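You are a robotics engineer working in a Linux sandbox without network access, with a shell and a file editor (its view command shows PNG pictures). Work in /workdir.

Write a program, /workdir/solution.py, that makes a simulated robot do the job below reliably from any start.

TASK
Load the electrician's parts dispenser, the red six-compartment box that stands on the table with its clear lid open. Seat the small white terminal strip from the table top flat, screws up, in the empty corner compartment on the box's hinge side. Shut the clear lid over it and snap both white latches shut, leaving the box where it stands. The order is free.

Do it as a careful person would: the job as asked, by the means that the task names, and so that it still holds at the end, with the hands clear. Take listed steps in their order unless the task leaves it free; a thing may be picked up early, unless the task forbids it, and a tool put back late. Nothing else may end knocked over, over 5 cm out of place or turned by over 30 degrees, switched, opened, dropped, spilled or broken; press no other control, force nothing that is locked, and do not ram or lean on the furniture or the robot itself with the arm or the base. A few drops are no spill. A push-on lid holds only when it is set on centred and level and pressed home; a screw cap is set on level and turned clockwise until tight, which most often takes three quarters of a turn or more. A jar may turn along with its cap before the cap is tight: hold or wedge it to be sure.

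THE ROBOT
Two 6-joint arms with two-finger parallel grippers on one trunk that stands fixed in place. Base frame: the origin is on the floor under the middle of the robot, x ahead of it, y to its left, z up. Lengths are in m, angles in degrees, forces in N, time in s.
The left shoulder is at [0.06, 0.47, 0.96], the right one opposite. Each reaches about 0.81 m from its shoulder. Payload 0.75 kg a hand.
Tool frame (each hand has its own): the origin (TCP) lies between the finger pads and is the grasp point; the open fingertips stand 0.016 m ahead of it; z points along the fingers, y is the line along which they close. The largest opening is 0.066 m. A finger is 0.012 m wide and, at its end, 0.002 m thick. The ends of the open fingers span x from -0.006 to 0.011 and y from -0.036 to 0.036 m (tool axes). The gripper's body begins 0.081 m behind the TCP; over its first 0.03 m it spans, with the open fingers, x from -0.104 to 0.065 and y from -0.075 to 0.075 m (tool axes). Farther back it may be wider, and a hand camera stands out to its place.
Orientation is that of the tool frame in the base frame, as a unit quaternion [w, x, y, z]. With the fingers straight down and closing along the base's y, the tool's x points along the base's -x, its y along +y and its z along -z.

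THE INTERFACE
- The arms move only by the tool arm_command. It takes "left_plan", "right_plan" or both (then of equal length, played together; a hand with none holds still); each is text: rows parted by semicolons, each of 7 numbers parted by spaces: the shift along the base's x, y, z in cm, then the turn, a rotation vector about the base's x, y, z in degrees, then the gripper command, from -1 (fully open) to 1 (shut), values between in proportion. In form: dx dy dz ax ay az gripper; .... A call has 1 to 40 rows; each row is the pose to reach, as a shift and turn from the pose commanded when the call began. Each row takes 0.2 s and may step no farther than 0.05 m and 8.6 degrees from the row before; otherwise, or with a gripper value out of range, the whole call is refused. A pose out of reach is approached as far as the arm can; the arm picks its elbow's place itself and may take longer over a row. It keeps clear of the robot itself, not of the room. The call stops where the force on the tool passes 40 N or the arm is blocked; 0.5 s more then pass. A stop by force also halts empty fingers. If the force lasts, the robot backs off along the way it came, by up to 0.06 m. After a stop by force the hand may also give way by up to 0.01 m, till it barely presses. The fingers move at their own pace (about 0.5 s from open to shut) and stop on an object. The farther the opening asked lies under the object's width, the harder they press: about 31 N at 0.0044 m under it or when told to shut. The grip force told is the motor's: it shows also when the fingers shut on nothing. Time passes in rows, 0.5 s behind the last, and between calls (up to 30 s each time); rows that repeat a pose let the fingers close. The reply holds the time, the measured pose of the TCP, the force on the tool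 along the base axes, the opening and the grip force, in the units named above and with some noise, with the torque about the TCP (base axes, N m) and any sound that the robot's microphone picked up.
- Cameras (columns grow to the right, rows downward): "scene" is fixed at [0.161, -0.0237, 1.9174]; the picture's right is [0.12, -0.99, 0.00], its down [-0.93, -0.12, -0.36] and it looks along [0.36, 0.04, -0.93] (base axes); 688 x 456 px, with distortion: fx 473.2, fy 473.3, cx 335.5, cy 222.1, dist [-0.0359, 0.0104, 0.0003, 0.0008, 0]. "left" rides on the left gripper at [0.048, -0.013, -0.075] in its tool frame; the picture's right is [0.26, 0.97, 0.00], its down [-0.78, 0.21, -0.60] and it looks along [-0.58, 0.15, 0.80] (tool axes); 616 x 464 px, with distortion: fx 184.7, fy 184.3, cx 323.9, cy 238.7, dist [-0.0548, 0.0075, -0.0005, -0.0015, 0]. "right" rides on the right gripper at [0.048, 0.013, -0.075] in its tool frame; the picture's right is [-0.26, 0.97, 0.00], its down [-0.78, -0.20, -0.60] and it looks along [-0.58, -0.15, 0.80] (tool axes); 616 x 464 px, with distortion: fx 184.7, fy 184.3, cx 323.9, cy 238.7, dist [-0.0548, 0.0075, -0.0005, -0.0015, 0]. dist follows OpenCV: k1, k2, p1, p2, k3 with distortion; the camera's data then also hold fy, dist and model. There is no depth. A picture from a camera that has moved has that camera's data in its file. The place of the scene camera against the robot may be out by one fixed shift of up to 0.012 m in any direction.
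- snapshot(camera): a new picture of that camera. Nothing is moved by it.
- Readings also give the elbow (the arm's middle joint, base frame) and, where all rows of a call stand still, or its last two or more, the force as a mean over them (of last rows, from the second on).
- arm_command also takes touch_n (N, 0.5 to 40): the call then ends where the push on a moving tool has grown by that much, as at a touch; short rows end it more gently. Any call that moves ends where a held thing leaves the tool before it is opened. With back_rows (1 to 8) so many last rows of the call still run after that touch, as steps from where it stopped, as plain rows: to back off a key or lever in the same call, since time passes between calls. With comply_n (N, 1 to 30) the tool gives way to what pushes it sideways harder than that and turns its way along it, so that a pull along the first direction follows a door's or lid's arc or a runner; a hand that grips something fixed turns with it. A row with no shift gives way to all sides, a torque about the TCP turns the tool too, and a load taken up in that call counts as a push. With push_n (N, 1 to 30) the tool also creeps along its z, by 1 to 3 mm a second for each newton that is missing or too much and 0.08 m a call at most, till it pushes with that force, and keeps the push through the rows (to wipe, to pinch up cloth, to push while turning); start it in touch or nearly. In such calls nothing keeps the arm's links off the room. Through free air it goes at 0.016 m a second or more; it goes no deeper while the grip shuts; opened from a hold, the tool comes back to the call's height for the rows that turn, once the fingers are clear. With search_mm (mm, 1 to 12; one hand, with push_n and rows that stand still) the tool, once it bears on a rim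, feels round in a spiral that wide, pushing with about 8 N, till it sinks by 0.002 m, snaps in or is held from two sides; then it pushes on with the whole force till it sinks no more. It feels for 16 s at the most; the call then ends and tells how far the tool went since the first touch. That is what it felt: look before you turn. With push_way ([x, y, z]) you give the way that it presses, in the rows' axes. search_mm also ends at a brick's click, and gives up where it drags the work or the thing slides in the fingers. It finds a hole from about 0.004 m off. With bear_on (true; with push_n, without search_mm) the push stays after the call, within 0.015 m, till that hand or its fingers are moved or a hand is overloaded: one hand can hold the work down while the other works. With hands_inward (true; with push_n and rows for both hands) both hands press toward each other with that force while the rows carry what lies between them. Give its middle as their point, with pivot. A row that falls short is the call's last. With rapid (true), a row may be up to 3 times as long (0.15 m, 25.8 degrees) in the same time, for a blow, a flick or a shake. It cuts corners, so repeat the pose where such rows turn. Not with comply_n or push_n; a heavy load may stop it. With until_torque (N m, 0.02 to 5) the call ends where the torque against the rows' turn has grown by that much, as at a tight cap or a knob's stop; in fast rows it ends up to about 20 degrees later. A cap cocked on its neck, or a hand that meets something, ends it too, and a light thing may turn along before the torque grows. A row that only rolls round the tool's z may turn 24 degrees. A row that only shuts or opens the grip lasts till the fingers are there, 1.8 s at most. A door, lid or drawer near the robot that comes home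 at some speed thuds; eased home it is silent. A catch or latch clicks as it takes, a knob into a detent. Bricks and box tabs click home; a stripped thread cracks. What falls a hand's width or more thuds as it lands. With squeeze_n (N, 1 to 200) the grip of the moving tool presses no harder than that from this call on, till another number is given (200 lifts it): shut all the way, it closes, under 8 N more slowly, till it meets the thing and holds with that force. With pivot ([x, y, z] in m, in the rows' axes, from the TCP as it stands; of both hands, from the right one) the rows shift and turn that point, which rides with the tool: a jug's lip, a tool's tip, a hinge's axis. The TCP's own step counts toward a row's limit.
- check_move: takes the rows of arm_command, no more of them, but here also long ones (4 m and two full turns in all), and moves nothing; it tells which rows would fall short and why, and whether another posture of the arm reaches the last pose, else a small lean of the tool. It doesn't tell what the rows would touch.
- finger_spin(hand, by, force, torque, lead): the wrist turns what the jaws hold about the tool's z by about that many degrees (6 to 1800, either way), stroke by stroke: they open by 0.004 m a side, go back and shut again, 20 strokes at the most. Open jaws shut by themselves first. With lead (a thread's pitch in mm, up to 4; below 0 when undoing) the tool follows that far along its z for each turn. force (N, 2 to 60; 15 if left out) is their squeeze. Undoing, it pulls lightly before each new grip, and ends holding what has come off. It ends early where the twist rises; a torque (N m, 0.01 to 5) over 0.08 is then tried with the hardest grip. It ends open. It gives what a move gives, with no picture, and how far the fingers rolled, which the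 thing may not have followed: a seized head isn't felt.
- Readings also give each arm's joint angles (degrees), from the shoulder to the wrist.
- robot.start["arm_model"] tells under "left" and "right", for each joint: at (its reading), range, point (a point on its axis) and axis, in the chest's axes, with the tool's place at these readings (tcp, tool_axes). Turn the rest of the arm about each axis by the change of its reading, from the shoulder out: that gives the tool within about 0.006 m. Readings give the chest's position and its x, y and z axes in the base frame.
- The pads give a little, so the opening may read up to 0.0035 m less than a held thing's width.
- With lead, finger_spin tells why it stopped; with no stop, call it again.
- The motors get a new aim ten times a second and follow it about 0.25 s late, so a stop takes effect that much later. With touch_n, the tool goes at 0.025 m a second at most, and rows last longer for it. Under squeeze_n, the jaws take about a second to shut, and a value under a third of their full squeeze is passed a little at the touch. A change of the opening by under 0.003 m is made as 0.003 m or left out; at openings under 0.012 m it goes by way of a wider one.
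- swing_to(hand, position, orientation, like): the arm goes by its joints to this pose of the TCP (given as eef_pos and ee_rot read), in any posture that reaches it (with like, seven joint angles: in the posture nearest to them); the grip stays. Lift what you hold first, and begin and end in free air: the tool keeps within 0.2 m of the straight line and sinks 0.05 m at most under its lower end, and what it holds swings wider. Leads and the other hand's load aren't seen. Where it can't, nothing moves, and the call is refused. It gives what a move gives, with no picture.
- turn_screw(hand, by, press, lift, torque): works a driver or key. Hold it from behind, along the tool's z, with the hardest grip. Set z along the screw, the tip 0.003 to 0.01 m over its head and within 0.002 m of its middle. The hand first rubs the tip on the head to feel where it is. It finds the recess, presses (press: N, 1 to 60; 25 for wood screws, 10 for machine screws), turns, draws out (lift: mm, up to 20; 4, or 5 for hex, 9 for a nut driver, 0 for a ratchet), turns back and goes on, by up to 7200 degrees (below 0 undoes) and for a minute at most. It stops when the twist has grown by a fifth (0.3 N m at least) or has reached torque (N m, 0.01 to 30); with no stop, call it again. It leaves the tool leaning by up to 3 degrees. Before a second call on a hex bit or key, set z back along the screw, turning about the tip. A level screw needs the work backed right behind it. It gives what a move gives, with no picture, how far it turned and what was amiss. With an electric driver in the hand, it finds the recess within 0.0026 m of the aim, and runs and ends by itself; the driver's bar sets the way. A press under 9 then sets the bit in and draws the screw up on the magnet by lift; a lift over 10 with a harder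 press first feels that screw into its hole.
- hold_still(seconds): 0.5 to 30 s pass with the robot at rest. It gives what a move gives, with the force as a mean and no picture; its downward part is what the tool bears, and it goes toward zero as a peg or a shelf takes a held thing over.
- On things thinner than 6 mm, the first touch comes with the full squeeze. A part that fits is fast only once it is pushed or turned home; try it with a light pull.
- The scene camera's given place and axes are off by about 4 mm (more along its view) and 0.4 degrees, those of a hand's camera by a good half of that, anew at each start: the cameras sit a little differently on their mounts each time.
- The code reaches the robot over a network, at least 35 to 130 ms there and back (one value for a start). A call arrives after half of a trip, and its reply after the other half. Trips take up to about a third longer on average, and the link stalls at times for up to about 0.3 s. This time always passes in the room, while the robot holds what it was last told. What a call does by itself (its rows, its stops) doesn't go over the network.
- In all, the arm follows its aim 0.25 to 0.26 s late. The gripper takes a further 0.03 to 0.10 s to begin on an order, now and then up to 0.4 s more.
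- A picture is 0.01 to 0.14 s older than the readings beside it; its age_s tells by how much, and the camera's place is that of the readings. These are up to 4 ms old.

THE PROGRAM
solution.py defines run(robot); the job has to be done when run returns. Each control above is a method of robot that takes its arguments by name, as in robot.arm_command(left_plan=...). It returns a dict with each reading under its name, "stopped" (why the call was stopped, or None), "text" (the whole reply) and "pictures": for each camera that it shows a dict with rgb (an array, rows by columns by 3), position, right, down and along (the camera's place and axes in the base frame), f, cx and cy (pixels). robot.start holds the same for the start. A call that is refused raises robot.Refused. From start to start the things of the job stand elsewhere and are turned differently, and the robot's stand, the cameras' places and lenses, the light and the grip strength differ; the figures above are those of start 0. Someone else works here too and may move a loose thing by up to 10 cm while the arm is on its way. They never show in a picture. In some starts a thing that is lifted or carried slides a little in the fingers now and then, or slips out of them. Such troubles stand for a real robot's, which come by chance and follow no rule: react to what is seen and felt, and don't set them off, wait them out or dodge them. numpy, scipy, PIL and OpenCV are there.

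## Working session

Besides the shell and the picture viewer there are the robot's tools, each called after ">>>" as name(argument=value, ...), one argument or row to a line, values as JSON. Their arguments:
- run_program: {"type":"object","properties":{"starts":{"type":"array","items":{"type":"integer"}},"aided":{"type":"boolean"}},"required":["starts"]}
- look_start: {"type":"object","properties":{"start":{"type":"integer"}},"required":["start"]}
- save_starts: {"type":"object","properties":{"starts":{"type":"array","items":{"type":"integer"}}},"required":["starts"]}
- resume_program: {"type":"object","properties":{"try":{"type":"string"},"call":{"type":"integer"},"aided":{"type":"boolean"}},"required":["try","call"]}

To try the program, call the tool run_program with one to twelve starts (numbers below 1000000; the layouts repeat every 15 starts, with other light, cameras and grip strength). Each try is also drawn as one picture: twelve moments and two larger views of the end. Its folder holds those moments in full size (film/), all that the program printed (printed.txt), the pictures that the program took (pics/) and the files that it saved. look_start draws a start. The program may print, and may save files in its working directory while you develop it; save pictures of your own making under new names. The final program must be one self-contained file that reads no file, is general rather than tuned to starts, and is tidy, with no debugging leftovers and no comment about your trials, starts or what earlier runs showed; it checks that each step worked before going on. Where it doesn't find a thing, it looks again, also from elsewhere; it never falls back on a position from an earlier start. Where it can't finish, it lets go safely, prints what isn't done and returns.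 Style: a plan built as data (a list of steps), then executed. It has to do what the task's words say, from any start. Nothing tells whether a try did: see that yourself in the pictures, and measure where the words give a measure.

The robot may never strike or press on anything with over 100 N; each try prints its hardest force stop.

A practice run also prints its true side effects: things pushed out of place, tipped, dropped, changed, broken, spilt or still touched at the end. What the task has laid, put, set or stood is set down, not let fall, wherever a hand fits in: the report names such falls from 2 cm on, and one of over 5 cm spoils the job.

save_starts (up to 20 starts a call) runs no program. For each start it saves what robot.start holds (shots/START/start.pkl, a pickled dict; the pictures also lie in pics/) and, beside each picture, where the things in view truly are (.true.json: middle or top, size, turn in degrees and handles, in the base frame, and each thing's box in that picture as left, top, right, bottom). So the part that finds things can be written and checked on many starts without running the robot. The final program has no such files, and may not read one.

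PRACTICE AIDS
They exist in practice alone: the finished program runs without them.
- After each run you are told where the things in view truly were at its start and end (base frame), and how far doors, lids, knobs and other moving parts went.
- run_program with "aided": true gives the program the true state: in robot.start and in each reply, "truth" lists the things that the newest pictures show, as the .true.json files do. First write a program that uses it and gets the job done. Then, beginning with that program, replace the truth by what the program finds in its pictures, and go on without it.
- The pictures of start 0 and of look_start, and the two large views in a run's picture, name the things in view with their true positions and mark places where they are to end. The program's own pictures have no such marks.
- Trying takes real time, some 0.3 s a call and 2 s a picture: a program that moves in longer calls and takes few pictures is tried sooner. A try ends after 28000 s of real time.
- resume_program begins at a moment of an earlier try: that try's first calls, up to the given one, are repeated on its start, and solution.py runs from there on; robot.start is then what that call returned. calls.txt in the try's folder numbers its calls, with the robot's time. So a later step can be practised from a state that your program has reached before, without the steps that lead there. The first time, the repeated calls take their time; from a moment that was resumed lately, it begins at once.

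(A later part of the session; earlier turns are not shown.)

```bash
cd /workdir; cat src/p5_job.py
```

```text
# ---------------------------------------------------------------- the job

class Job:
    """The robot, and what is known of the things so far."""

    def __init__(self, robot):
        self.robot = robot
        self.left, self.right = Arm(robot, 'left'), Arm(robot, 'right')
        self.box = self.surveyed_box = self.cell = self.strip = None
        self.roll = 0  # how far the strip's screws are turned from upward toward its y
        self.seatings = self.grasp = self.azimuth = None
        self.holder = self.hold = None
        self.way_back = []
        self.aside = np.array([-.001, 0, 0])  # where the strip is aimed, from the middle of its cell
        self.seated = self.lid_shut = False
        self.latched = {-1: False, 1: False}

    def overviews(self):
        """Pictures of the table from above: the scene camera's, then some from the raised hands."""
        self.left.park()
        self.right.park()
        yield View(self.robot.snapshot(camera='scene')['pictures']['scene'])
        for arm in (self.right, self.left):
            for base in (35, 55):
                arm.travel(arm.place(np.array([base, *LOOKOUT])))
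                yield arm.look()
            arm.park()

    def glance(self, arm):
        """Take a picture and, if it shows the box well enough, note where that is."""
        view = arm.look()
        self.box = track_box(view, self.box) or self.box
        return view

    def see_box(self, arm):
        before, view = self.box, self.glance(arm)
        if self.box is before:
            raise Trouble('the box is not where it was')
        return view

    def see_strip(self, arm):
        """Whether the strip shows near where it was; if so, note its place and how it lies."""
        strip, roll = recognise_strip(self.glance(arm), self.strip, .05)
        if strip:
            self.strip, self.roll = strip, roll
        return strip is not None

    def keep_strip_in_sight(self, arm, play):
        """Check that the strip lies within some play of where it was last seen, and note its place."""
        view = self.glance(arm)
        if self.roll:
            score, strip = match_body(view, self.strip, self.roll)
            strip = strip if score > BODY_SCORE else None
        else:
            strip = track_strip(view, self.strip, .015, (-5, 0, 5))
        if strip is None or norm((strip.p - self.strip.p)[:2]) > play:
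            raise Trouble('the strip has moved')
        self.strip = strip

    def feel_strip(self, grasp):
        if not grasp.widths[0] < grasp.arm.width < grasp.widths[1]:
            raise Trouble('the strip is not in the fingers')

    def see_hold(self, view):
        """Check that the left hand still has the strip much as it took it."""
        self.feel_strip(self.grasp)
        strip = track_strip(view, self.left.pose @ self.hold, .01, (0,))
        if strip is None:
            raise Trouble('the strip has moved in the fingers')
        self.hold = self.left.pose.inverse() @ strip

    def see_seated(self, view):
        """Whether the strip lies flat, screws up, on the floor of its cell."""
        expected = self.box @ Pose(self.cell + (FLOOR + STRIP_HEIGHT) * UP, about('z', -45))
        for strip in filter(None, (track_strip(view, expected, .015, dark=dark) for dark in (False, True))):
            offset, slope = (strip.p - expected.p) @ self.box.R, angle_between(strip.R[:, 2], self.box.R[:, 2])
            if abs(offset[2]) < .006 and norm(offset) < .025 and slope < 9:
                return True
        return False


# ---------------------------------------------------------------- steps: looking around

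def check_cameras(job):
    job.left.calibrate()
    job.right.calibrate()


def find_box(job):
    for view in job.overviews():
        box = search_box(view)
        if box and view.shows(view.project(box @ BOX_EDGES[0])).all() and not lid_is_shut(view, box):
            break
    else:
        raise Trouble('the box was not found')
    job.box = box
    if job.cell is None:
        side = min((-1, 1), key=lambda side: contents(view, box, side))
        job.cell = np.array([CELL_X, side * CELL_Y - .0015, 0])


def survey_corner(job):
    arm, point = job.left, job.box @ job.cell
    job.right.park()
    arm.travel(tool_at(point + .03 * UP, leaning(heading(point - arm.shoulder) - 8, 38)).backed(.06))
    job.see_box(arm)
    arm.follow([tool_at(job.box @ job.cell + .02 * UP, arm.pose.R).backed(.035)], .03)
    job.seated = job.see_seated(job.see_box(arm))
    job.surveyed_box, job.seatings = job.box, seatings(arm, job.box, job.cell)
    arm.follow([arm.pose.backed(.04)])
    if not job.seatings:
        raise Trouble('the empty corner is out of reach')


def find_strip(job):
    job.roll = 0
    for view in job.overviews():
        for height in (0, -.02, .02):
            job.strip = search_strip(view, Pose(job.box.p + (STRIP_LEVEL + height) * UP), .42)
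            if job.strip:
                return
    raise Trouble('the strip was not found')


# ---------------------------------------------------------------- steps: handling the strip

def hover(job, grasp):
    """Bring the open hand over the strip and see where it lies now."""
    (job.right if grasp.arm is job.left else job.left).park()
    for back, opening in ((HOVER, FULL_OPENING), (.07, grasp.opening)):
        grasp.arm.go((job.strip @ grasp.tool).backed(back), opening)
        if job.see_strip(grasp.arm):
            return
    raise Trouble('the strip is not where it was')


def take(job, grasp):
    """Come down on the strip, looking as the hand nears, and close on it."""
    arm = grasp.arm
    for back in (.05, .025, 0):
        if grasp.margin(job.box, job.strip) < -.002:
            raise Trouble('the strip cannot be taken this way')
        arm.follow([(job.strip @ grasp.tool).backed(back)], grasp.opening, step=.012)
        job.keep_strip_in_sight(arm, .005 + .12 * back)
    job.holder, job.way_back = arm, [arm.pose]
    arm.grip(0)
    job.hold = arm.pose.inverse() @ job.strip
    job.feel_strip(grasp)


def release(job, play):
    arm = job.holder
    with suppress(Stopped):
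        arm.follow([arm.pose], free=False)
    job.holder = None
    arm.grip(min(arm.width + play, FULL_OPENING))


def set_down(job, pose):
    """Lower the holding hand till the strip rests on the table, at about this tool pose, and let go."""
    arm = job.holder
    arm.lower((pose.shifted(height * UP) for height in np.arange(.012, -.035, -.004)), .007)
    job.strip = (arm.pose @ job.hold).levelled()
    release(job, .022)
    arm.withdraw(arm.pose.backed(HOVER))


def strip_is_ready(job):
    """Whether the left hand can take the strip to the box as it lies; if so it now hovers there."""
    for needed in (.004, .002):
        merit, job.grasp, job.azimuth = seating_grasp(job.left, job.box, job.strip, job.seatings)
        if job.roll or merit < needed:
            return False
        hover(job, job.grasp)
    return not job.roll and job.grasp.margin(job.box, job.strip) > 0


def shifts(job):
    """Grasps for the strip and places to take it to; the most useful first."""
    arms, tilts = (job.right, job.left), range(-35, 46, 5)
    square = [Grasp(*kind) for kind in itertools.product(arms, (0, 180, 90, 270), tilts)]
    if job.roll:
        sides = {90: (270,), 180: (270, 90), 270: (90,)}[job.roll]
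        rolling = [Grasp(arm, side, 35, roll=70, swivel=swivel)
                   for arm, side, swivel in itertools.product(arms, sides, (0, 50, -50))]
        yield rolling, [(0, job.strip.p - job.box.p, heading(job.strip.R[:, 0]))]
        yield square, list(rolling_places(job.box, rolling))
    else:
        yield square, list(staging_places(job.left, job.surveyed_box, job.seatings))
    skew = itertools.product(arms, (0, 15, -15, 30, -30, 180, 165, 195, 150, 210), tilts, (0, .018, -.018))
    yield [Grasp(*kind) for kind in skew], list(roomy_places(job.box, job.strip))


def plan_shift(job, like=None):
    for grasps, places in shifts(job):
        alike = [grasp for grasp in grasps if like and (grasp.arm, grasp.side) == (like.arm, like.side)]
        move = staging_move(alike, job.box, job.strip, places) or staging_move(grasps, job.box, job.strip, places)
        if move:
            return move
    raise Trouble('no way was found to take the strip to the box')


def shift_strip(job):
    """Move the strip with either hand: screws up, out of a tight spot, or to a place that suits the left hand."""
    grasp, _ = plan_shift(job)
    hover(job, grasp)
    roll, (grasp, way) = job.roll, plan_shift(job, grasp)
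    hover(job, grasp)
    if job.roll != roll:
        return
    take(job, grasp)
    grasp.arm.follow([job.strip.shifted(way[1].p - way[0].p) @ grasp.tool, way[2] @ grasp.tool])
    job.feel_strip(grasp)
    set_down(job, way[-1] @ grasp.tool)
    job.see_strip(grasp.arm)
    job.strip = job.strip.levelled()


def lay_strip_ready(job):
    for _ in range(8):
        if strip_is_ready(job):
            return
        shift_strip(job)
    raise Trouble('the strip lies awkwardly for the left hand')


def pick_strip(job):
    take(job, job.grasp)


def entry_pose(job):
    """The left tool's pose that holds the strip just over its cell."""
    poses = cell_entry(job.left, job.box, job.cell + job.aside, job.hold @ STRIP_MIDDLE, job.azimuth)
    if poses is None:
        raise Trouble('the empty corner is out of reach')
    return poses[1]


def carry_strip(job):
    arm, job.box = job.left, job.surveyed_box
    for pose in carrying_way(arm.pose, entry_pose(job)):
        arm.follow([pose])
        job.way_back.append(pose)
        job.see_hold(arm.look())


def descent(job, heights):
    """Tool poses that take the strip straight down its cell with the elbow as it is."""
    arm = job.left
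    for height in heights:
        yield over_cell(arm, job.box, job.cell + job.aside + height * UP, job.hold @ STRIP_MIDDLE,
                        job.azimuth, max(arm.slack(arm.pose), .003)) or arm.pose


def lower_into_cell(job):
    """Lower the strip into its cell as far as the fingers fit; whether it went in. A miss corrects the aim."""
    arm = job.left
    for back in (.012, 0):
        arm.follow([entry_pose(job).backed(back)], step=.008)
        job.see_hold(job.see_box(arm))
    job.way_back[4:] = [arm.pose]
    for heights, lag, needed in (((.006, .002, -.002, -.006), .012, .002), ((-.013, -.017, -.021, -.025), .009, -.012)):
        arm.lower(descent(job, heights), lag)
        job.see_hold(job.glance(arm))
        offset = job.box.inverse() @ arm.pose @ job.hold @ STRIP_MIDDLE - job.cell
        if offset[2] > needed:
            job.aside = np.clip(job.aside - offset * [.7, .5, 0], -.004, .004)
            arm.withdraw(job.way_back[4])
            return False
    return True


def leave_cell(job):
    """Let go and back out, with the fingers off the cell's walls lest they take the box along."""
    arm, job.holder = job.left, None
    start, level = arm.pose, job.box.p[2]
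    for _ in range(6):
        arm.grip(LOOSE + .003)
        free = arm.width > LOOSE + .001
        arm.grip(min(arm.width - .001, LOOSE))
        arm.withdraw(arm.pose.backed(.02) if free else arm.pose.shifted(.005 * UP))
        job.glance(arm)
        if job.box.p[2] > level + .008:
            arm.withdraw(start)
            arm.grip(arm.width - .003)
            arm.withdraw(start.shifted(.008 * UP))
        elif free:
            break
    arm.withdraw(start.backed(.07))


def seat_strip(job):
    arm = job.left
    job.see_box(arm)
    arm.follow([entry_pose(job).backed(.03)], step=.01)
    job.see_hold(job.see_box(arm))
    if not any(lower_into_cell(job) for _ in range(3)):
        raise Trouble('the strip did not go down into the corner')
    leave_cell(job)
    job.seated = job.see_seated(job.see_box(arm))
    if not job.seated:
        raise Trouble('the strip does not lie flat in the corner')


def put_back(job):
    """Lay the strip where it was taken from, on an arc that flattens it if it dangles."""
    arm, way = job.holder, job.way_back
    ahead = unit(np.cross(UP, way[0].R[:, 1]))
    ahead *= np.sign(ahead @ way[0].R[:, 2])
    while len(way) > 2:
        arm.withdraw(way[-1])
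        way.pop()
    if len(way) > 1:
        arm.follow([way[0].shifted(.056 * ((np.cos(angle) - 1) * ahead + np.sin(angle) * UP))
                    for angle in np.radians(np.arange(75, 14, -15))], step=.008, free=False)
        way.pop()
    set_down(job, way[0])


# ---------------------------------------------------------------- steps: the lid and the latches

# Stages of pinching a latch shut: the tool's lean, the fingers' gap, the opening asked, the press on the lid.
# The lean falls as the grip builds up, so that the outer finger also lifts the latch's tab.
PINCH = [(25, .066, .066, 4), (25, .058, .058, 6), (22, .054, .054, 6), (20, .05, .05, 8), (19, .046, .046, 11),
         (18, .043, .043, 14), (15, .042, .04, 16), (12, .042, .037, 17), (9, .042, .034, 18), (6, .042, .031, 19),
         (3, .042, .031, 19), (0, .042, .031, 19)]


def lid_pose(box, angle, lift=0., y=.085):
    """The tool pose with the fingers on either side of the lid's left edge, the lid at this angle."""
    lid = box @ Pose(HINGE, about('y', angle))
    along = box.R @ leaning(-68, 68)[:, 2]
    across = unit(np.cross(along, np.cross(along, lid.R[:, 2])))
    return tool_at(lid @ [-.115, y, lift], np.c_[np.cross(across, along), across, along])


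def latch_pose(box, side, lean=25, gap=FULL_OPENING):
    """The tool pose with one fingertip on the shut lid and the other ahead of a latch's plate."""
    R = box.R @ about('y', -lean) @ about('x', -27) @ leaning(-90, 0)
    return tool_at(box @ [-.044, side * LATCH_Y, .003], R, TIP_CORNER - [0, gap / 2, 0])


def look_over_box(job):
    """See the box from above its front, from one place after another, and whether its lid is shut."""
    arm = job.left
    for side, lean, back in ((-1, 25, .07), (-1, 12, .12), (1, 25, .12), (1, 12, .17)):
        arm.go(latch_pose(job.box, side, lean).backed(back), FULL_OPENING)
        view = arm.look()
        box = track_box(view, job.box) or back > .1 and search_box(view)
        if box:
            job.box, job.lid_shut = box, lid_is_shut(view, box)
            return
    raise Trouble('the box was not found')


def shut_lid(job):
    """Take the lid's edge loosely between the fingers, lead it down and slide out from under it."""
    arm = job.left
    arm.grip(.044)
    arm.travel(lid_pose(job.box, 92).backed(.07))
    for back in (.06, .035):
        job.see_box(arm)
        arm.follow([lid_pose(job.box, 92).backed(back)])
    job.glance(arm)
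    arm.follow([lid_pose(job.box, 92)], step=.01)
    arm.follow([lid_pose(job.box, angle) for angle in (88, 84, 80)], .024, step=.01, free=False)
    job.glance(arm)
    for start, end in ((75, 55), (50, 35), (30, 6)):
        arm.follow([lid_pose(job.box, angle, .0135) for angle in np.linspace(start, end, 6)], step=.01, free=False)
        job.glance(arm)
    arm.follow([lid_pose(job.box, 0, .016, y) for y in (.096, .125)], step=.003, free=False)
    arm.follow([arm.pose.shifted(job.box.R @ [-.03, .02, .08])])
    look_over_box(job)
    if not job.lid_shut:
        raise Trouble('the lid is still open')


def pinch_latch(job, side):
    """Press on the lid and draw the latch toward that finger; whether it clicked."""
    arm = job.left
    arm.heard = ''
    with suppress(Stopped):
        for lean, gap, opening, press in PINCH:
            arm.follow([latch_pose(job.box, side, lean, gap)], opening, press=press, rest=1, free=False)
            if 'click' in arm.heard:
                break
    with suppress(Stopped):
        arm.grip(arm.width + .002)
        arm.follow([arm.pose], rest=1, free=False)
    arm.follow([arm.pose.backed(.006)], .05, step=.003, free=False)
    return 'click' in arm.heard


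def snap_latch(job, side):
    arm = job.left
    arm.go(latch_pose(job.box, side).backed(.06), FULL_OPENING)
    job.see_box(arm)
    for back in (.03, .008):
        arm.follow([latch_pose(job.box, side).backed(back)], step=.01)
        job.glance(arm)
    arm.follow([latch_pose(job.box, side)], step=.004, free=False)
    clicked = pinch_latch(job, side)
    arm.withdraw(arm.pose.backed(.045))
    view = job.glance(arm)
    job.latched[side] = clicked and latch_is_over(view, job.box, side)
    if not job.latched[side]:
        raise Trouble('the latch has not taken')


def clear_hands(job):
    """Put down what is held, and take both hands away."""
    if job.holder and job.holder.width > .008:
        put_back(job)
    if job.holder:
        release(job, .018)
    for arm in (job.left, job.right):
        arm.park(.07)


# ---------------------------------------------------------------- the plan

Step = namedtuple('Step', 'goal action done again_from')
TRIES = 5


def seated(job):
    return job.seated


def never(job):
    return False


PLAN = [
    Step('check the hand cameras', check_cameras, never, 'check the hand cameras'),
    Step('find the box', find_box, seated, 'find the box'),
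    Step('look into the empty corner', survey_corner, seated, 'find the box'),
    Step('find the strip', find_strip, seated, 'find the box'),
    Step('lay the strip ready', lay_strip_ready, seated, 'find the box'),
    Step('pick up the strip', pick_strip, seated, 'find the box'),
    Step('carry the strip', carry_strip, seated, 'find the box'),
    Step('seat the strip', seat_strip, seated, 'find the box'),
    Step('look over the box', look_over_box, never, 'look over the box'),
    Step('shut the lid', shut_lid, lambda job: job.lid_shut, 'look over the box'),
    Step('snap the right latch', lambda job: snap_latch(job, -1), lambda job: job.latched[-1], 'look over the box'),
    Step('snap the left latch', lambda job: snap_latch(job, 1), lambda job: job.latched[1], 'look over the box'),
    Step('take the hands away', clear_hands, never, 'take the hands away'),
]


def attempt(job, goal, action):
    """Whether an action went well."""
    try:
        action(job)
    except (Trouble, job.robot.Refused) as trouble:
        print(f'Could not {goal}: {trouble}.')
        return False
    return True


def run(robot):
    job, goals = Job(robot), [step.goal for step in PLAN]
    index, failures = 0, dict.fromkeys(goals, 0)
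    while index < len(PLAN):
        step = PLAN[index]
        if step.done(job) or attempt(job, step.goal, step.action):
            index += 1
            continue
        failures[step.goal] += 1
        clear = any(attempt(job, 'let go and back off', clear_hands) for _ in range(4))
        if not clear or failures[step.goal] == TRIES:
            print('Not done:', ', '.join(left.goal for left in PLAN[index:] if not left.done(job)) + '.')
            return
        index = goals.index(step.again_from)
    print('Done: the strip is seated, the lid is shut and both latches have clicked.')
```

```bash
cd /workdir; cat src/p2_vision.py
```

```text
# ---------------------------------------------------------------- pictures

Fit = namedtuple('Fit', 'pose agreeing missing')


class View:
    """A picture, balanced for brightness and colour cast, with its camera."""

    def __init__(self, picture):
        rgb = np.asarray(picture['rgb'], np.float32)
        light = rgb.mean(2)
        grey = (np.ptp(rgb, axis=2) < .4 * light) & (light > np.percentile(light, 55))
        self.rgb = rgb * (165 / np.median(rgb[grey], axis=0))
        self.red, self.green, self.blue = (self.rgb[..., k].copy() for k in range(3))
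        self.size = np.array(light.shape[::-1])
        axes = np.array([picture['right'], picture['down'], picture['along']], float).T
        left, _, right = np.linalg.svd(axes)
        self.camera = Pose(picture['position'], left @ right)
        self.focal = np.array([picture['f'], picture.get('fy', picture['f'])], float)
        self.centre = np.array([picture['cx'], picture['cy']], float)
        self.distortion = np.array(picture.get('dist', np.zeros(5)), float)

    def project(self, points):
        local = self.camera.inverse() @ points
        x, y = (np.clip(local[..., k] / np.maximum(local[..., 2], 1e-3), -3, 3) for k in (0, 1))
        k1, k2, p1, p2, k3 = self.distortion
        r = x * x + y * y
        scale = 1 + r * (k1 + r * (k2 + r * k3))
        return self.centre + self.focal * np.stack(
            [x * scale + 2 * p1 * x * y + p2 * (r + 2 * x * x),
             y * scale + 2 * p2 * x * y + p1 * (r + 2 * y * y)], -1)

    def rays(self, pixels):
        ideal = (np.asarray(pixels, float).reshape(-1, 1, 2) - self.centre) / self.focal
        flat = cv2.undistortPoints(ideal, np.eye(3), self.distortion).reshape(-1, 2)
        return np.c_[flat, np.ones(len(flat))] @ self.camera.R.T

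    def shows(self, pixels):
        return ((pixels > 4) & (pixels < self.size - 5)).all(-1)

    def at(self, image, points):
        return sample(image, self.project(points))

    def on_finger(self, pixels):
        red = sample(self.red, pixels)
        return (red < 90) & (red - sample(self.green, pixels) < 12)

    def normals(self, points, along, outward):
        """Pixels of edge points, and the edges' outward normals in the picture."""
        pixels = self.project(points)
        normals = (self.project(points + along * 1e-3) - pixels) @ [[0, -1], [1, 0]]
        normals /= np.linalg.norm(normals, axis=1, keepdims=True) + 1e-9
        side = ((self.project(points + outward * 1e-3) - pixels) * normals).sum(1)
        return pixels, normals * np.sign(side)[:, None]


def sample(image, pixels):
    return map_coordinates(image, [pixels[..., 1], pixels[..., 0]], order=1, mode='nearest')


def peak_offsets(profiles, index):
    """Where each profile's peak lies between its samples."""
    rows, index = np.arange(len(index)), np.clip(index, 1, profiles.shape[1] - 2)
    a, b, c = (profiles[rows, index + k] for k in (-1, 0, 1))
    return index + np.clip((a - c) / (2 * (a - 2 * b + c) - 1e-9), -1, 1)


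def solve_pose(pose, residuals, noise, prior, spread):
    """One robust Gauss-Newton step toward small residuals, held near a prior pose."""
    steps = np.repeat([1e-4, .05], 3)
    start = residuals(pose)
    slopes = np.stack([(residuals(pose.nudged(e * steps)) - start) / (e @ steps) for e in np.eye(6)], 1)
    pull, offset, change = np.diag(np.asarray(spread, float) ** -2), prior.change_to(pose), np.zeros(6)
    for _ in range(6):
        weights = 1 / (noise ** 2 + (start + slopes @ change) ** 2) / 4
        change = -np.linalg.solve(slopes.T @ (slopes * weights[:, None]) + pull,
                                  slopes.T @ (weights * start) + pull @ offset)
    return pose.nudged(change)


# ---------------------------------------------------------------- the hand camera's mount

def finger_outline():
    """Points on the outline of the open fingers, the edges' directions and ways out of the finger."""
    edges, half = [], FULL_OPENING / 2
    for s in (-1, 1):
        edges += [([x, s * half, TIP[2]], [1, 0, 0], [0, 0, 1]) for x in np.linspace(0, .005, 6)]
        for start, along, outward in (([-.0022, s * half, TIP[2]], [-.366, s * .102, -1], [-1, 0, 0]),
                                      ([.007, s * (half + .0042), TIP[2]], [.21, s * .4, -1], [1, 0, 0])):
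            edges += [(start + d * np.array(along), along, outward) for d in np.linspace(.003, .022, 10)]
    return (np.array(column, float) for column in zip(*edges))


def measure_mount(view, tool):
    """How far the camera sits from its given place (tool frame), told by the open fingers; or None."""
    points, along, _ = finger_outline()
    inside = np.c_[np.full(len(points), TIP[0]), np.sign(points[:, 1]) * .034, np.full(len(points), .004)]
    points, light = tool @ points, view.rgb.mean(2)
    pixels, normals = view.normals(points, along @ tool.R.T, points - tool @ inside)
    across, deep = np.arange(-.008, .0081, .001), np.arange(-.014, .0141, .002)
    shifts = np.array(list(itertools.product(across, across, deep))) @ view.camera.R.T
    trials = view.project(points - shifts[:, None])
    contrast = sample(light, trials + 2.5 * normals) - sample(light, trials - 2.5 * normals)
    shift = shifts[np.clip(contrast, -20, 60).sum(1).argmax()]
    for reach in (3, 2, 2):
        pixels, span = view.project(points - shift), np.arange(-reach - 1.5, reach + 1.51, .25)
        profiles = sample(light, pixels[:, None] + normals[:, None] * span[:, None])
        rises = gaussian_filter(profiles[:, 8:] - profiles[:, :-8], (0, 2))
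        found = pixels + normals * (span[4] + .25 * peak_offsets(rises, rises.argmax(1)))[:, None]
        clear = rises.max(1) > 8
        if clear.sum() < 35:
            return None
        fit = least_squares(lambda mm: ((view.project(points - mm / 1e3) - found) * normals).sum(1)[clear],
                            shift * 1e3, loss='cauchy', f_scale=.4)
        shift = fit.x / 1e3
    return shift @ tool.R if (abs(fit.fun) < .5).sum() >= 42 else None


# ---------------------------------------------------------------- finding the box

RIM, FOOT, INNER = range(3)


def box_edges():
    """Points on the box's edges, with their outward normals and kinds."""
    edges = []

    def add(start, end, normal, kind):
        count = int(norm(np.subtract(end, start)) / .003) + 1
        edges.extend((point, normal, kind) for point in np.linspace(start, end, count))

    x, y = BOX_X - .007, BOX_Y - .007
    add([BOX_X, -.038, 0], [BOX_X, .038, 0], [1, 0, 0], RIM)
    add([-BOX_X, -y, 0], [-BOX_X, y, 0], [-1, 0, 0], RIM)
    for s in (-1, 1):
        add([BOX_X, s * .082, 0], [BOX_X, s * y, 0], [1, 0, 0], RIM)
        add([-x, s * BOX_Y, 0], [x, s * BOX_Y, 0], [0, s, 0], RIM)
        foot_x, foot_y = s * (BOX_X - .0008), s * (BOX_Y - .0008)
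        add([foot_x, -y, -BOX_HEIGHT], [foot_x, y, -BOX_HEIGHT], [s, 0, 0], FOOT)
        add([-x, foot_y, -BOX_HEIGHT], [x, foot_y, -BOX_HEIGHT], [0, s, 0], FOOT)
        for a, b in ((-y, -DIVIDER_Y - .005), (-DIVIDER_Y + .005, DIVIDER_Y - .005), (DIVIDER_Y + .005, y)):
            add([s * DIVIDER, a, -.0005], [s * DIVIDER, b, -.0005], [s, 0, 0], INNER)
            add([s * (BOX_X - WALL), a, 0], [s * (BOX_X - WALL), b, 0], [-s, 0, 0], INNER)
        for a, b in ((-x, -.005), (.005, x)):
            for line in (s * DIVIDER - DIVIDER_Y, s * DIVIDER + DIVIDER_Y):
                add([a, line, -.0005], [b, line, -.0005], [0, s, 0], INNER)
            add([a, s * (BOX_Y - WALL), 0], [b, s * (BOX_Y - WALL), 0], [0, -s, 0], INNER)
    return [np.array(column, float) for column in zip(*edges)]


BOX_EDGES = box_edges()


def visible_edges(view, box):
    """The edge points that stand out against something else as seen from this camera."""
    points, outward, kinds = BOX_EDGES
    sight = box.inverse() @ view.camera.p - points
    facing = (sight * outward).sum(1) / np.linalg.norm(sight, axis=1)
    pixels, normals = view.normals(box @ points, np.cross(UP, outward) @ box.R.T, outward @ box.R.T)
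    keep = np.where(kinds == FOOT, facing > .03, facing < 0) & view.shows(pixels)
    keep &= (box @ points - view.camera.p) @ view.camera.R[:, 2] > .02
    return points[keep], kinds[keep], pixels[keep], normals[keep]


def match_edges(view, kinds, pixels, normals, reach):
    """Seek, across each edge, the place where the red falls off. Under the shut lid, the red is pale."""
    span = np.arange(-reach - 2, reach + 2.01, .5)
    across = pixels[:, None] + normals[:, None] * span[:, None]
    red, green = sample(view.red, across), sample(view.green, across)
    excess = red - green
    redness = excess / (red + green + 10)
    peaks = redness.max(1)
    vivid = np.clip(np.median(np.append(peaks[peaks > .08], 1)) / .3, .4, 1)
    inside, outside, fall = redness[:, 1:-7], redness[:, 8:], excess[:, 3:-5] - excess[:, 5:-3]
    outline = (outside < .55 * inside) & (outside < .2) & (green[:, 8:] > 45)
    merit = fall * (inside > .12 * vivid) * np.where(kinds[:, None] == INNER, outside > .08 * vivid, outline)
    best = (np.minimum(merit, 30 + .1 * merit) * (1 - .3 * abs(span[4:-4]) / reach)).argmax(1)
    found = pixels + normals * (span[4] + .5 * peak_offsets(fall, best))[:, None]
    return found, merit[np.arange(len(best)), best] > 5 * vivid


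def refine_box(view, guess, reaches):
    """The box pose that fits the picture's edges; how many edge points agree, and how many are missing."""
    box = guess
    for reach in reaches:
        points, kinds, pixels, normals = visible_edges(view, box)
        found, good = match_edges(view, kinds, pixels, normals, reach)
        if good.sum() < 20:
            return Fit(guess, 0, len(good))

        def residuals(pose):
            return ((view.project(pose @ points[good]) - found[good]) * normals[good]).sum(1)

        box = solve_pose(box, residuals, .25 * reach, guess, [.03] * 3 + [6] * 3)
    agree = good & (abs(((view.project(box @ points) - found) * normals).sum(1)) < 1)
    return Fit(box, agree.sum(), (~agree & ~view.on_finger(pixels)).sum())


def best_box(fits, needed):
    """The pose of the best fit that has enough agreeing points and stands about level; or None."""
    fits = [fit for fit in fits
            if fit.agreeing >= max(needed, fit.missing) and angle_between(fit.pose.R[:, 2], UP) < 17]
    return max(fits, key=lambda fit: fit.agreeing - fit.missing / 2).pose if fits else None


def track_box(view, guess):
    """The box near where it is expected, or None."""
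    _, _, pixels, normals = visible_edges(view, guess)
    if len(pixels) < 40:
        return None
    down, right = np.gradient(gaussian_filter(np.clip(view.red - view.green, 0, 110), 2))
    shifts = np.array(list(itertools.product(np.arange(-60., 61, 3), repeat=2)))
    trials = pixels + shifts[:, None]
    scores = -(sample(right, trials) * normals[:, 0] + sample(down, trials) * normals[:, 1]).sum(1)
    guesses = [guess]
    for _ in range(4):
        shift = shifts[scores.argmax()]
        scores[np.linalg.norm(shifts - shift, axis=1) < 10] = -np.inf
        expected, seen = view.rays([pixels.mean(0), pixels.mean(0) + shift])
        swivel = turn(unit(np.cross(expected, seen) + 1e-12) * angle_between(expected, seen))
        guesses.append(Pose(view.camera.p, swivel) @ guess.shifted(-view.camera.p))
    fits = [refine_box(view, pose, (14, 10, 7, 5, 3, 3, 2, 2)) for pose in guesses]
    fits.append(refine_box(view, guess, (5, 3, 2, 2)))
    return best_box([fit for fit in fits if norm(fit.pose.p - guess.p) < .03 or fit.agreeing > 60 + fit.missing], 45)


def hinge_side_merit(view, box):
    """High where the red hinge lugs lie on the +x side and the white latches on the -x side."""
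    ys = [s * LATCH_Y + d for s in (-1, 1) for d in (-.008, 0, .008)]
    lugs = view.at(view.red - view.green, box @ [[BOX_X + .004, y, 0] for y in ys]).mean()
    plates = max(view.at(view.blue, box @ [latch_point(y, angle, -.004) for y in ys]).mean()
                 for angle in (0, 20, 45))
    return lugs + plates


def search_box(view):
    """The box anywhere in a picture taken from above, or None."""
    excess = view.red - view.green - np.maximum(view.green - view.blue, 0)
    mask = (gaussian_filter(excess, 1) > 6 + .07 * (view.red + view.green)).astype(np.uint8)
    mask = cv2.morphologyEx(mask, cv2.MORPH_CLOSE, np.ones((7, 7)))
    blobs = cv2.findContours(mask, cv2.RETR_EXTERNAL, cv2.CHAIN_APPROX_SIMPLE)[0]
    fits = []
    for blob in sorted(blobs, key=cv2.contourArea)[-4:]:
        rays = view.rays(cv2.convexHull(blob))
        if cv2.contourArea(blob) < 600 or rays[:, 2].max() > -.1:
            continue
        middle, sides, angle = cv2.minAreaRect((rays[:, :2] / -rays[:, 2:]).astype(np.float32))
        yaw = angle + (90 if sides[0] > sides[1] else 0)
        for length, flip in itertools.product((1, 1.05, 1.1), (0, 180)):
            drop = 2 * BOX_Y * length / max(sides)
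            guess = Pose(view.camera.p + drop * np.r_[middle, -1], about('z', yaw + flip))
            fits.append(refine_box(view, guess, (9, 7, 5, 4, 3, 2, 2)))
    box = best_box(fits, 120)
    if box is None:
        return None
    box = max((box, box @ Pose(R=about('z', 180))), key=lambda pose: hinge_side_merit(view, pose))
    tilted = [box @ Pose(R=turn([x, y, 0])) for x, y in ((0, 0), (8, 0), (-8, 0), (0, 12), (0, -12))]
    return best_box([refine_box(view, pose, (3, 2, 2, 2)) for pose in tilted], 120)


def latch_point(y, angle, inward):
    """A point on the top of a latch's plate, in the box frame."""
    return np.array([LATCH_X, y, LATCH_Z]) + about('y', -angle) @ [inward, 0, LATCH_LENGTH]


def contents(view, box, side):
    """How much of something other than red plastic shows in a corner on the hinge side."""
    span = np.linspace(-.024, .024, 25)
    floor = [[CELL_X + x, side * CELL_Y + y, FLOOR + .005] for x in span for y in span]
    return np.percentile(view.at(view.green - .4 * view.red, box @ floor), 98)


def lid_is_shut(view, box):
    """Whether the lid's haze covers the box, so that no deep red shows."""
    points = box @ list(itertools.product(np.linspace(-.06, .06, 25), np.linspace(-.09, .09, 37), [0]))
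    return np.percentile(view.at(view.green / (view.red + 10), points[view.shows(view.project(points))]), 10) > .35


def latch_is_over(view, box, side):
    """Whether a latch's white plate covers the red rim."""
    points = [[[x, side * LATCH_Y + y, .009] for x in np.linspace(-.073, -.064, 10)] for y in (-.006, 0, .006)]
    redness = view.at((view.red - view.green) / (view.red + view.green + 10), box @ points)
    return np.median(redness.max(1)) < .1


# ---------------------------------------------------------------- finding the strip

GRID = .0015
HEIGHTS = np.arange(-.024, .025, .008)
BODY_SCORE = .45


def spots(image):
    """What stands out at the scale of a screw, in a top view."""
    return cv2.GaussianBlur(image, (0, 0), .0016 / GRID) - cv2.GaussianBlur(image, (0, 0), .004 / GRID)


def screw_pattern():
    x, y = np.meshgrid(np.arange(-22, 23) * GRID, np.arange(-8, 9) * GRID)
    return sum(np.exp(-((x - a) / .0035) ** 2 - ((y - b) / .0042) ** 2) for a, b, _ in SCREWS)


def body_pattern(eye, roll):
    """How light and how brassy a top view from this eye is, with the strip rolled so far about its length."""
    x, y = np.meshgrid(np.arange(-73, 74) * GRID / 3, np.arange(-46, 47) * GRID / 3)
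    height = STRIP_WIDTH if roll % 180 else STRIP_HEIGHT
    level, depths = np.stack([x, y, 0 * x], -1)[:, :, None], np.arange(.0005, height, .001)
    points = level + (level - eye) / eye[2] * (depths[:, None] + STRIP_HEIGHT - height)
    points = (points + (STRIP_HEIGHT - height / 2) * UP) @ about('x', -roll) + STRIP_MIDDLE
    x, y, z = abs(points[..., 0] % PITCH - PITCH / 2), abs(points[..., 1]), points[..., 2]
    tower = np.hypot(x, y - PITCH / 2)
    solid = (abs(points - STRIP_MIDDLE) < np.array([STRIP_LENGTH, STRIP_WIDTH, STRIP_HEIGHT]) / 2).all(-1)
    solid &= ((x < .0037) | (y < .002)) & (z < -.006) | (tower < .003)
    metal = solid & ((np.hypot(x, z + .0105) < .002) & (y > .007) | (tower < .002) & (z > -.002))
    light = solid * np.exp(-depths / .005)
    shades = np.stack([light * (1 - .5 * metal), 1.5 * metal - .3 * light], -1)
    shades = np.take_along_axis(shades, solid.argmax(-1)[..., None, None], 2)[:, :, 0]
    return cv2.resize(shades, None, fx=1 / 3, fy=1 / 3, interpolation=cv2.INTER_AREA)


def brass(view):
    """An image in which the screw heads stand out from near by, and red plastic does not."""
    red, green, blue = np.moveaxis(cv2.GaussianBlur(view.rgb, (0, 0), .8), 2, 0) + 25
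    return np.log(np.minimum(red, green) / blue) * np.clip(3 - 1.3 * red / green, 0, 1)


def towers(view):
    """An image in which the white screw towers stand out from afar."""
    return np.log(view.red + view.green + 30) + np.clip(brass(view), 0, .4)


def match_strip(view, image, plane, reach, heights=(0,), yaws=range(0, 180, 5), pattern=screw_pattern()):
    """Scores and poses of a pattern in an image of as many layers, on or near a plane; the best first."""
    half, pattern, matches = int((reach + .035) / GRID), np.atleast_3d(spots(pattern)), []
    kernels = cv2.split((pattern / norm(pattern)).astype(np.float32))
    span = np.arange(-half, half + 1) * GRID
    for height in heights:
        pixels = view.project(plane @ np.stack(np.meshgrid(span, span, [height]), -1)[:, :, 0])
        top = cv2.remap(image, pixels.astype(np.float32), None, cv2.INTER_LINEAR)
        top = (np.tanh(10 * np.atleast_3d(spots(top))) * view.shows(pixels)[..., None]).astype(np.float32)
        for yaw in yaws:
            layers = cv2.split(cv2.warpAffine(top, cv2.getRotationMatrix2D((half, half), yaw, 1), top.shape[:2]))
            likeness = sum(cv2.filter2D(layer, -1, kernel) for layer, kernel in zip(layers, kernels))
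            energy = cv2.blur(sum(layer * layer for layer in layers), kernels[0].shape[::-1]) + .01
            _, score, _, (i, j) = cv2.minMaxLoc(likeness / np.sqrt(energy * kernels[0].size))
            matches.append((score, plane @ Pose(R=about('z', yaw)) @ Pose([span[i], span[j], height])))
    return sorted(matches, key=lambda match: -match[0])


def search_strip(view, plane, reach):
    """The strip anywhere on a plane in a picture taken from above, or None."""
    image = towers(view)

    def merit(score, strip):
        on, before, after = (view.at(image, strip @ (SCREWS + [k * PITCH / 2, 0, 0])) for k in (0, -1, 1))
        return score + np.clip(4 * (on - np.maximum(before, after)), -.2, .2).mean()

    best = max(match_strip(view, image, plane, reach), key=lambda match: merit(*match))
    return best[1] if merit(*best) > .7 else None


def standing_out(view, image, strip):
    """How far an image stands out at each screw against the ring around it."""
    around = np.array([about('z', angle)[:, 0] for angle in range(0, 360, 30)])
    near, far = (view.at(image, strip @ (SCREWS[:, None] + radius * around)).mean(1) for radius in (.001, .0045))
    return near - far


def refine_strip(view, image, guess):
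    """The strip pose that fits the screw heads, and which of them agree with it."""
    strip, span = guess, np.arange(-.004, .0041, .0004)
    patch = np.array([[x, y, 0] for x in span for y in span if np.hypot(x, y) < .0041])
    for noise in (.8, .4, .2, .1, .1):
        points = strip @ (SCREWS[:, None] + patch)
        values = view.at(image, points)
        low, high = np.percentile(values, 20, axis=1), values.max(1)
        weights = np.maximum(values - (.6 * low + .4 * high)[:, None], 1e-6)
        found = view.project((points * weights[..., None]).sum(1) / weights.sum(1)[:, None])
        good = (high - low > max(.04, .15 * np.percentile(high - low, 70))) & view.shows(found)
        if good.sum() < 6:
            return guess, good & False

        def residuals(pose):
            return (view.project(pose @ SCREWS[good]) - found[good]).ravel()

        strip = solve_pose(strip, residuals, noise, guess, [.02] * 3 + [6] * 3)
    return strip, good & (np.linalg.norm(view.project(strip @ SCREWS) - found, axis=1) < 1)


def turned_like(strip, other):
    """The one of the strip's two poses, end for end, that points like another."""
    return strip if strip.R[:, 0] @ other.R[:, 0] > 0 else strip @ Pose(R=about('z', 180))


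def track_strip(view, guess, reach, yaws=range(0, 180, 5), dark=False):
    """The strip, screws up, near where a hand camera expects it; or None."""
    heads, white = brass(view), towers(view)
    if dark:
        heads = white = heads + np.log(cv2.GaussianBlur(view.green, (0, 0), 1) + 20)

    def evidence(fit):
        contrasts = (standing_out(view, image, fit[0]) for image in (heads, white))
        return fit[1].sum() + sum(np.clip(c / max(.6 * np.median(c), .02), 0, 1).sum() for c in contrasts)

    def best(poses):
        return max((refine_strip(view, heads, pose) for pose in poses), key=evidence)

    rough = match_strip(view, white, guess, reach, HEIGHTS, yaws)[:4]
    fine = match_strip(view, heads, rough[0][1], .005, HEIGHTS, (-5, 0, 5))[:4]
    strip, _ = best([guess] + [pose for _, pose in rough + fine])
    strip, agreeing = best(strip @ Pose([k * PITCH, 0, 0]) for k in (0, -1, 1, -2, 2))
    return turned_like(strip, guess) if agreeing.sum() >= 8 else None


def match_body(view, strip, roll):
    """Score and pose of the strip near a pose, supposing that it is rolled so far about its length."""
    image, strip = np.dstack([.25 * np.log(view.blue + 25), 3 * brass(view)]), strip.levelled()
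    for share in (.7, .25, .1):
        pattern, yaws = body_pattern(strip.inverse() @ view.camera.p, roll), share * np.arange(-10, 11, 5)
        score, strip = match_strip(view, image, strip, .035 * share, share * HEIGHTS, yaws, pattern)[0]
    return score, strip


def recognise_strip(view, guess, reach):
    """The strip's pose and roll, however it lies, near where a hand camera expects it; or None, 0."""
    upright = track_strip(view, guess, reach)
    rough = upright or turned_like(match_strip(view, towers(view), guess, reach, HEIGHTS)[0][1], guess)
    matches = {roll: match_body(view, rough, roll) for roll in (0, 90, 180, 270)}
    roll = max(matches, key=lambda roll: matches[roll][0])
    score, fallen = matches[roll]
    return (fallen, roll) if score > max(BODY_SCORE, matches[0][0] + .12) else (upright, 0)
```

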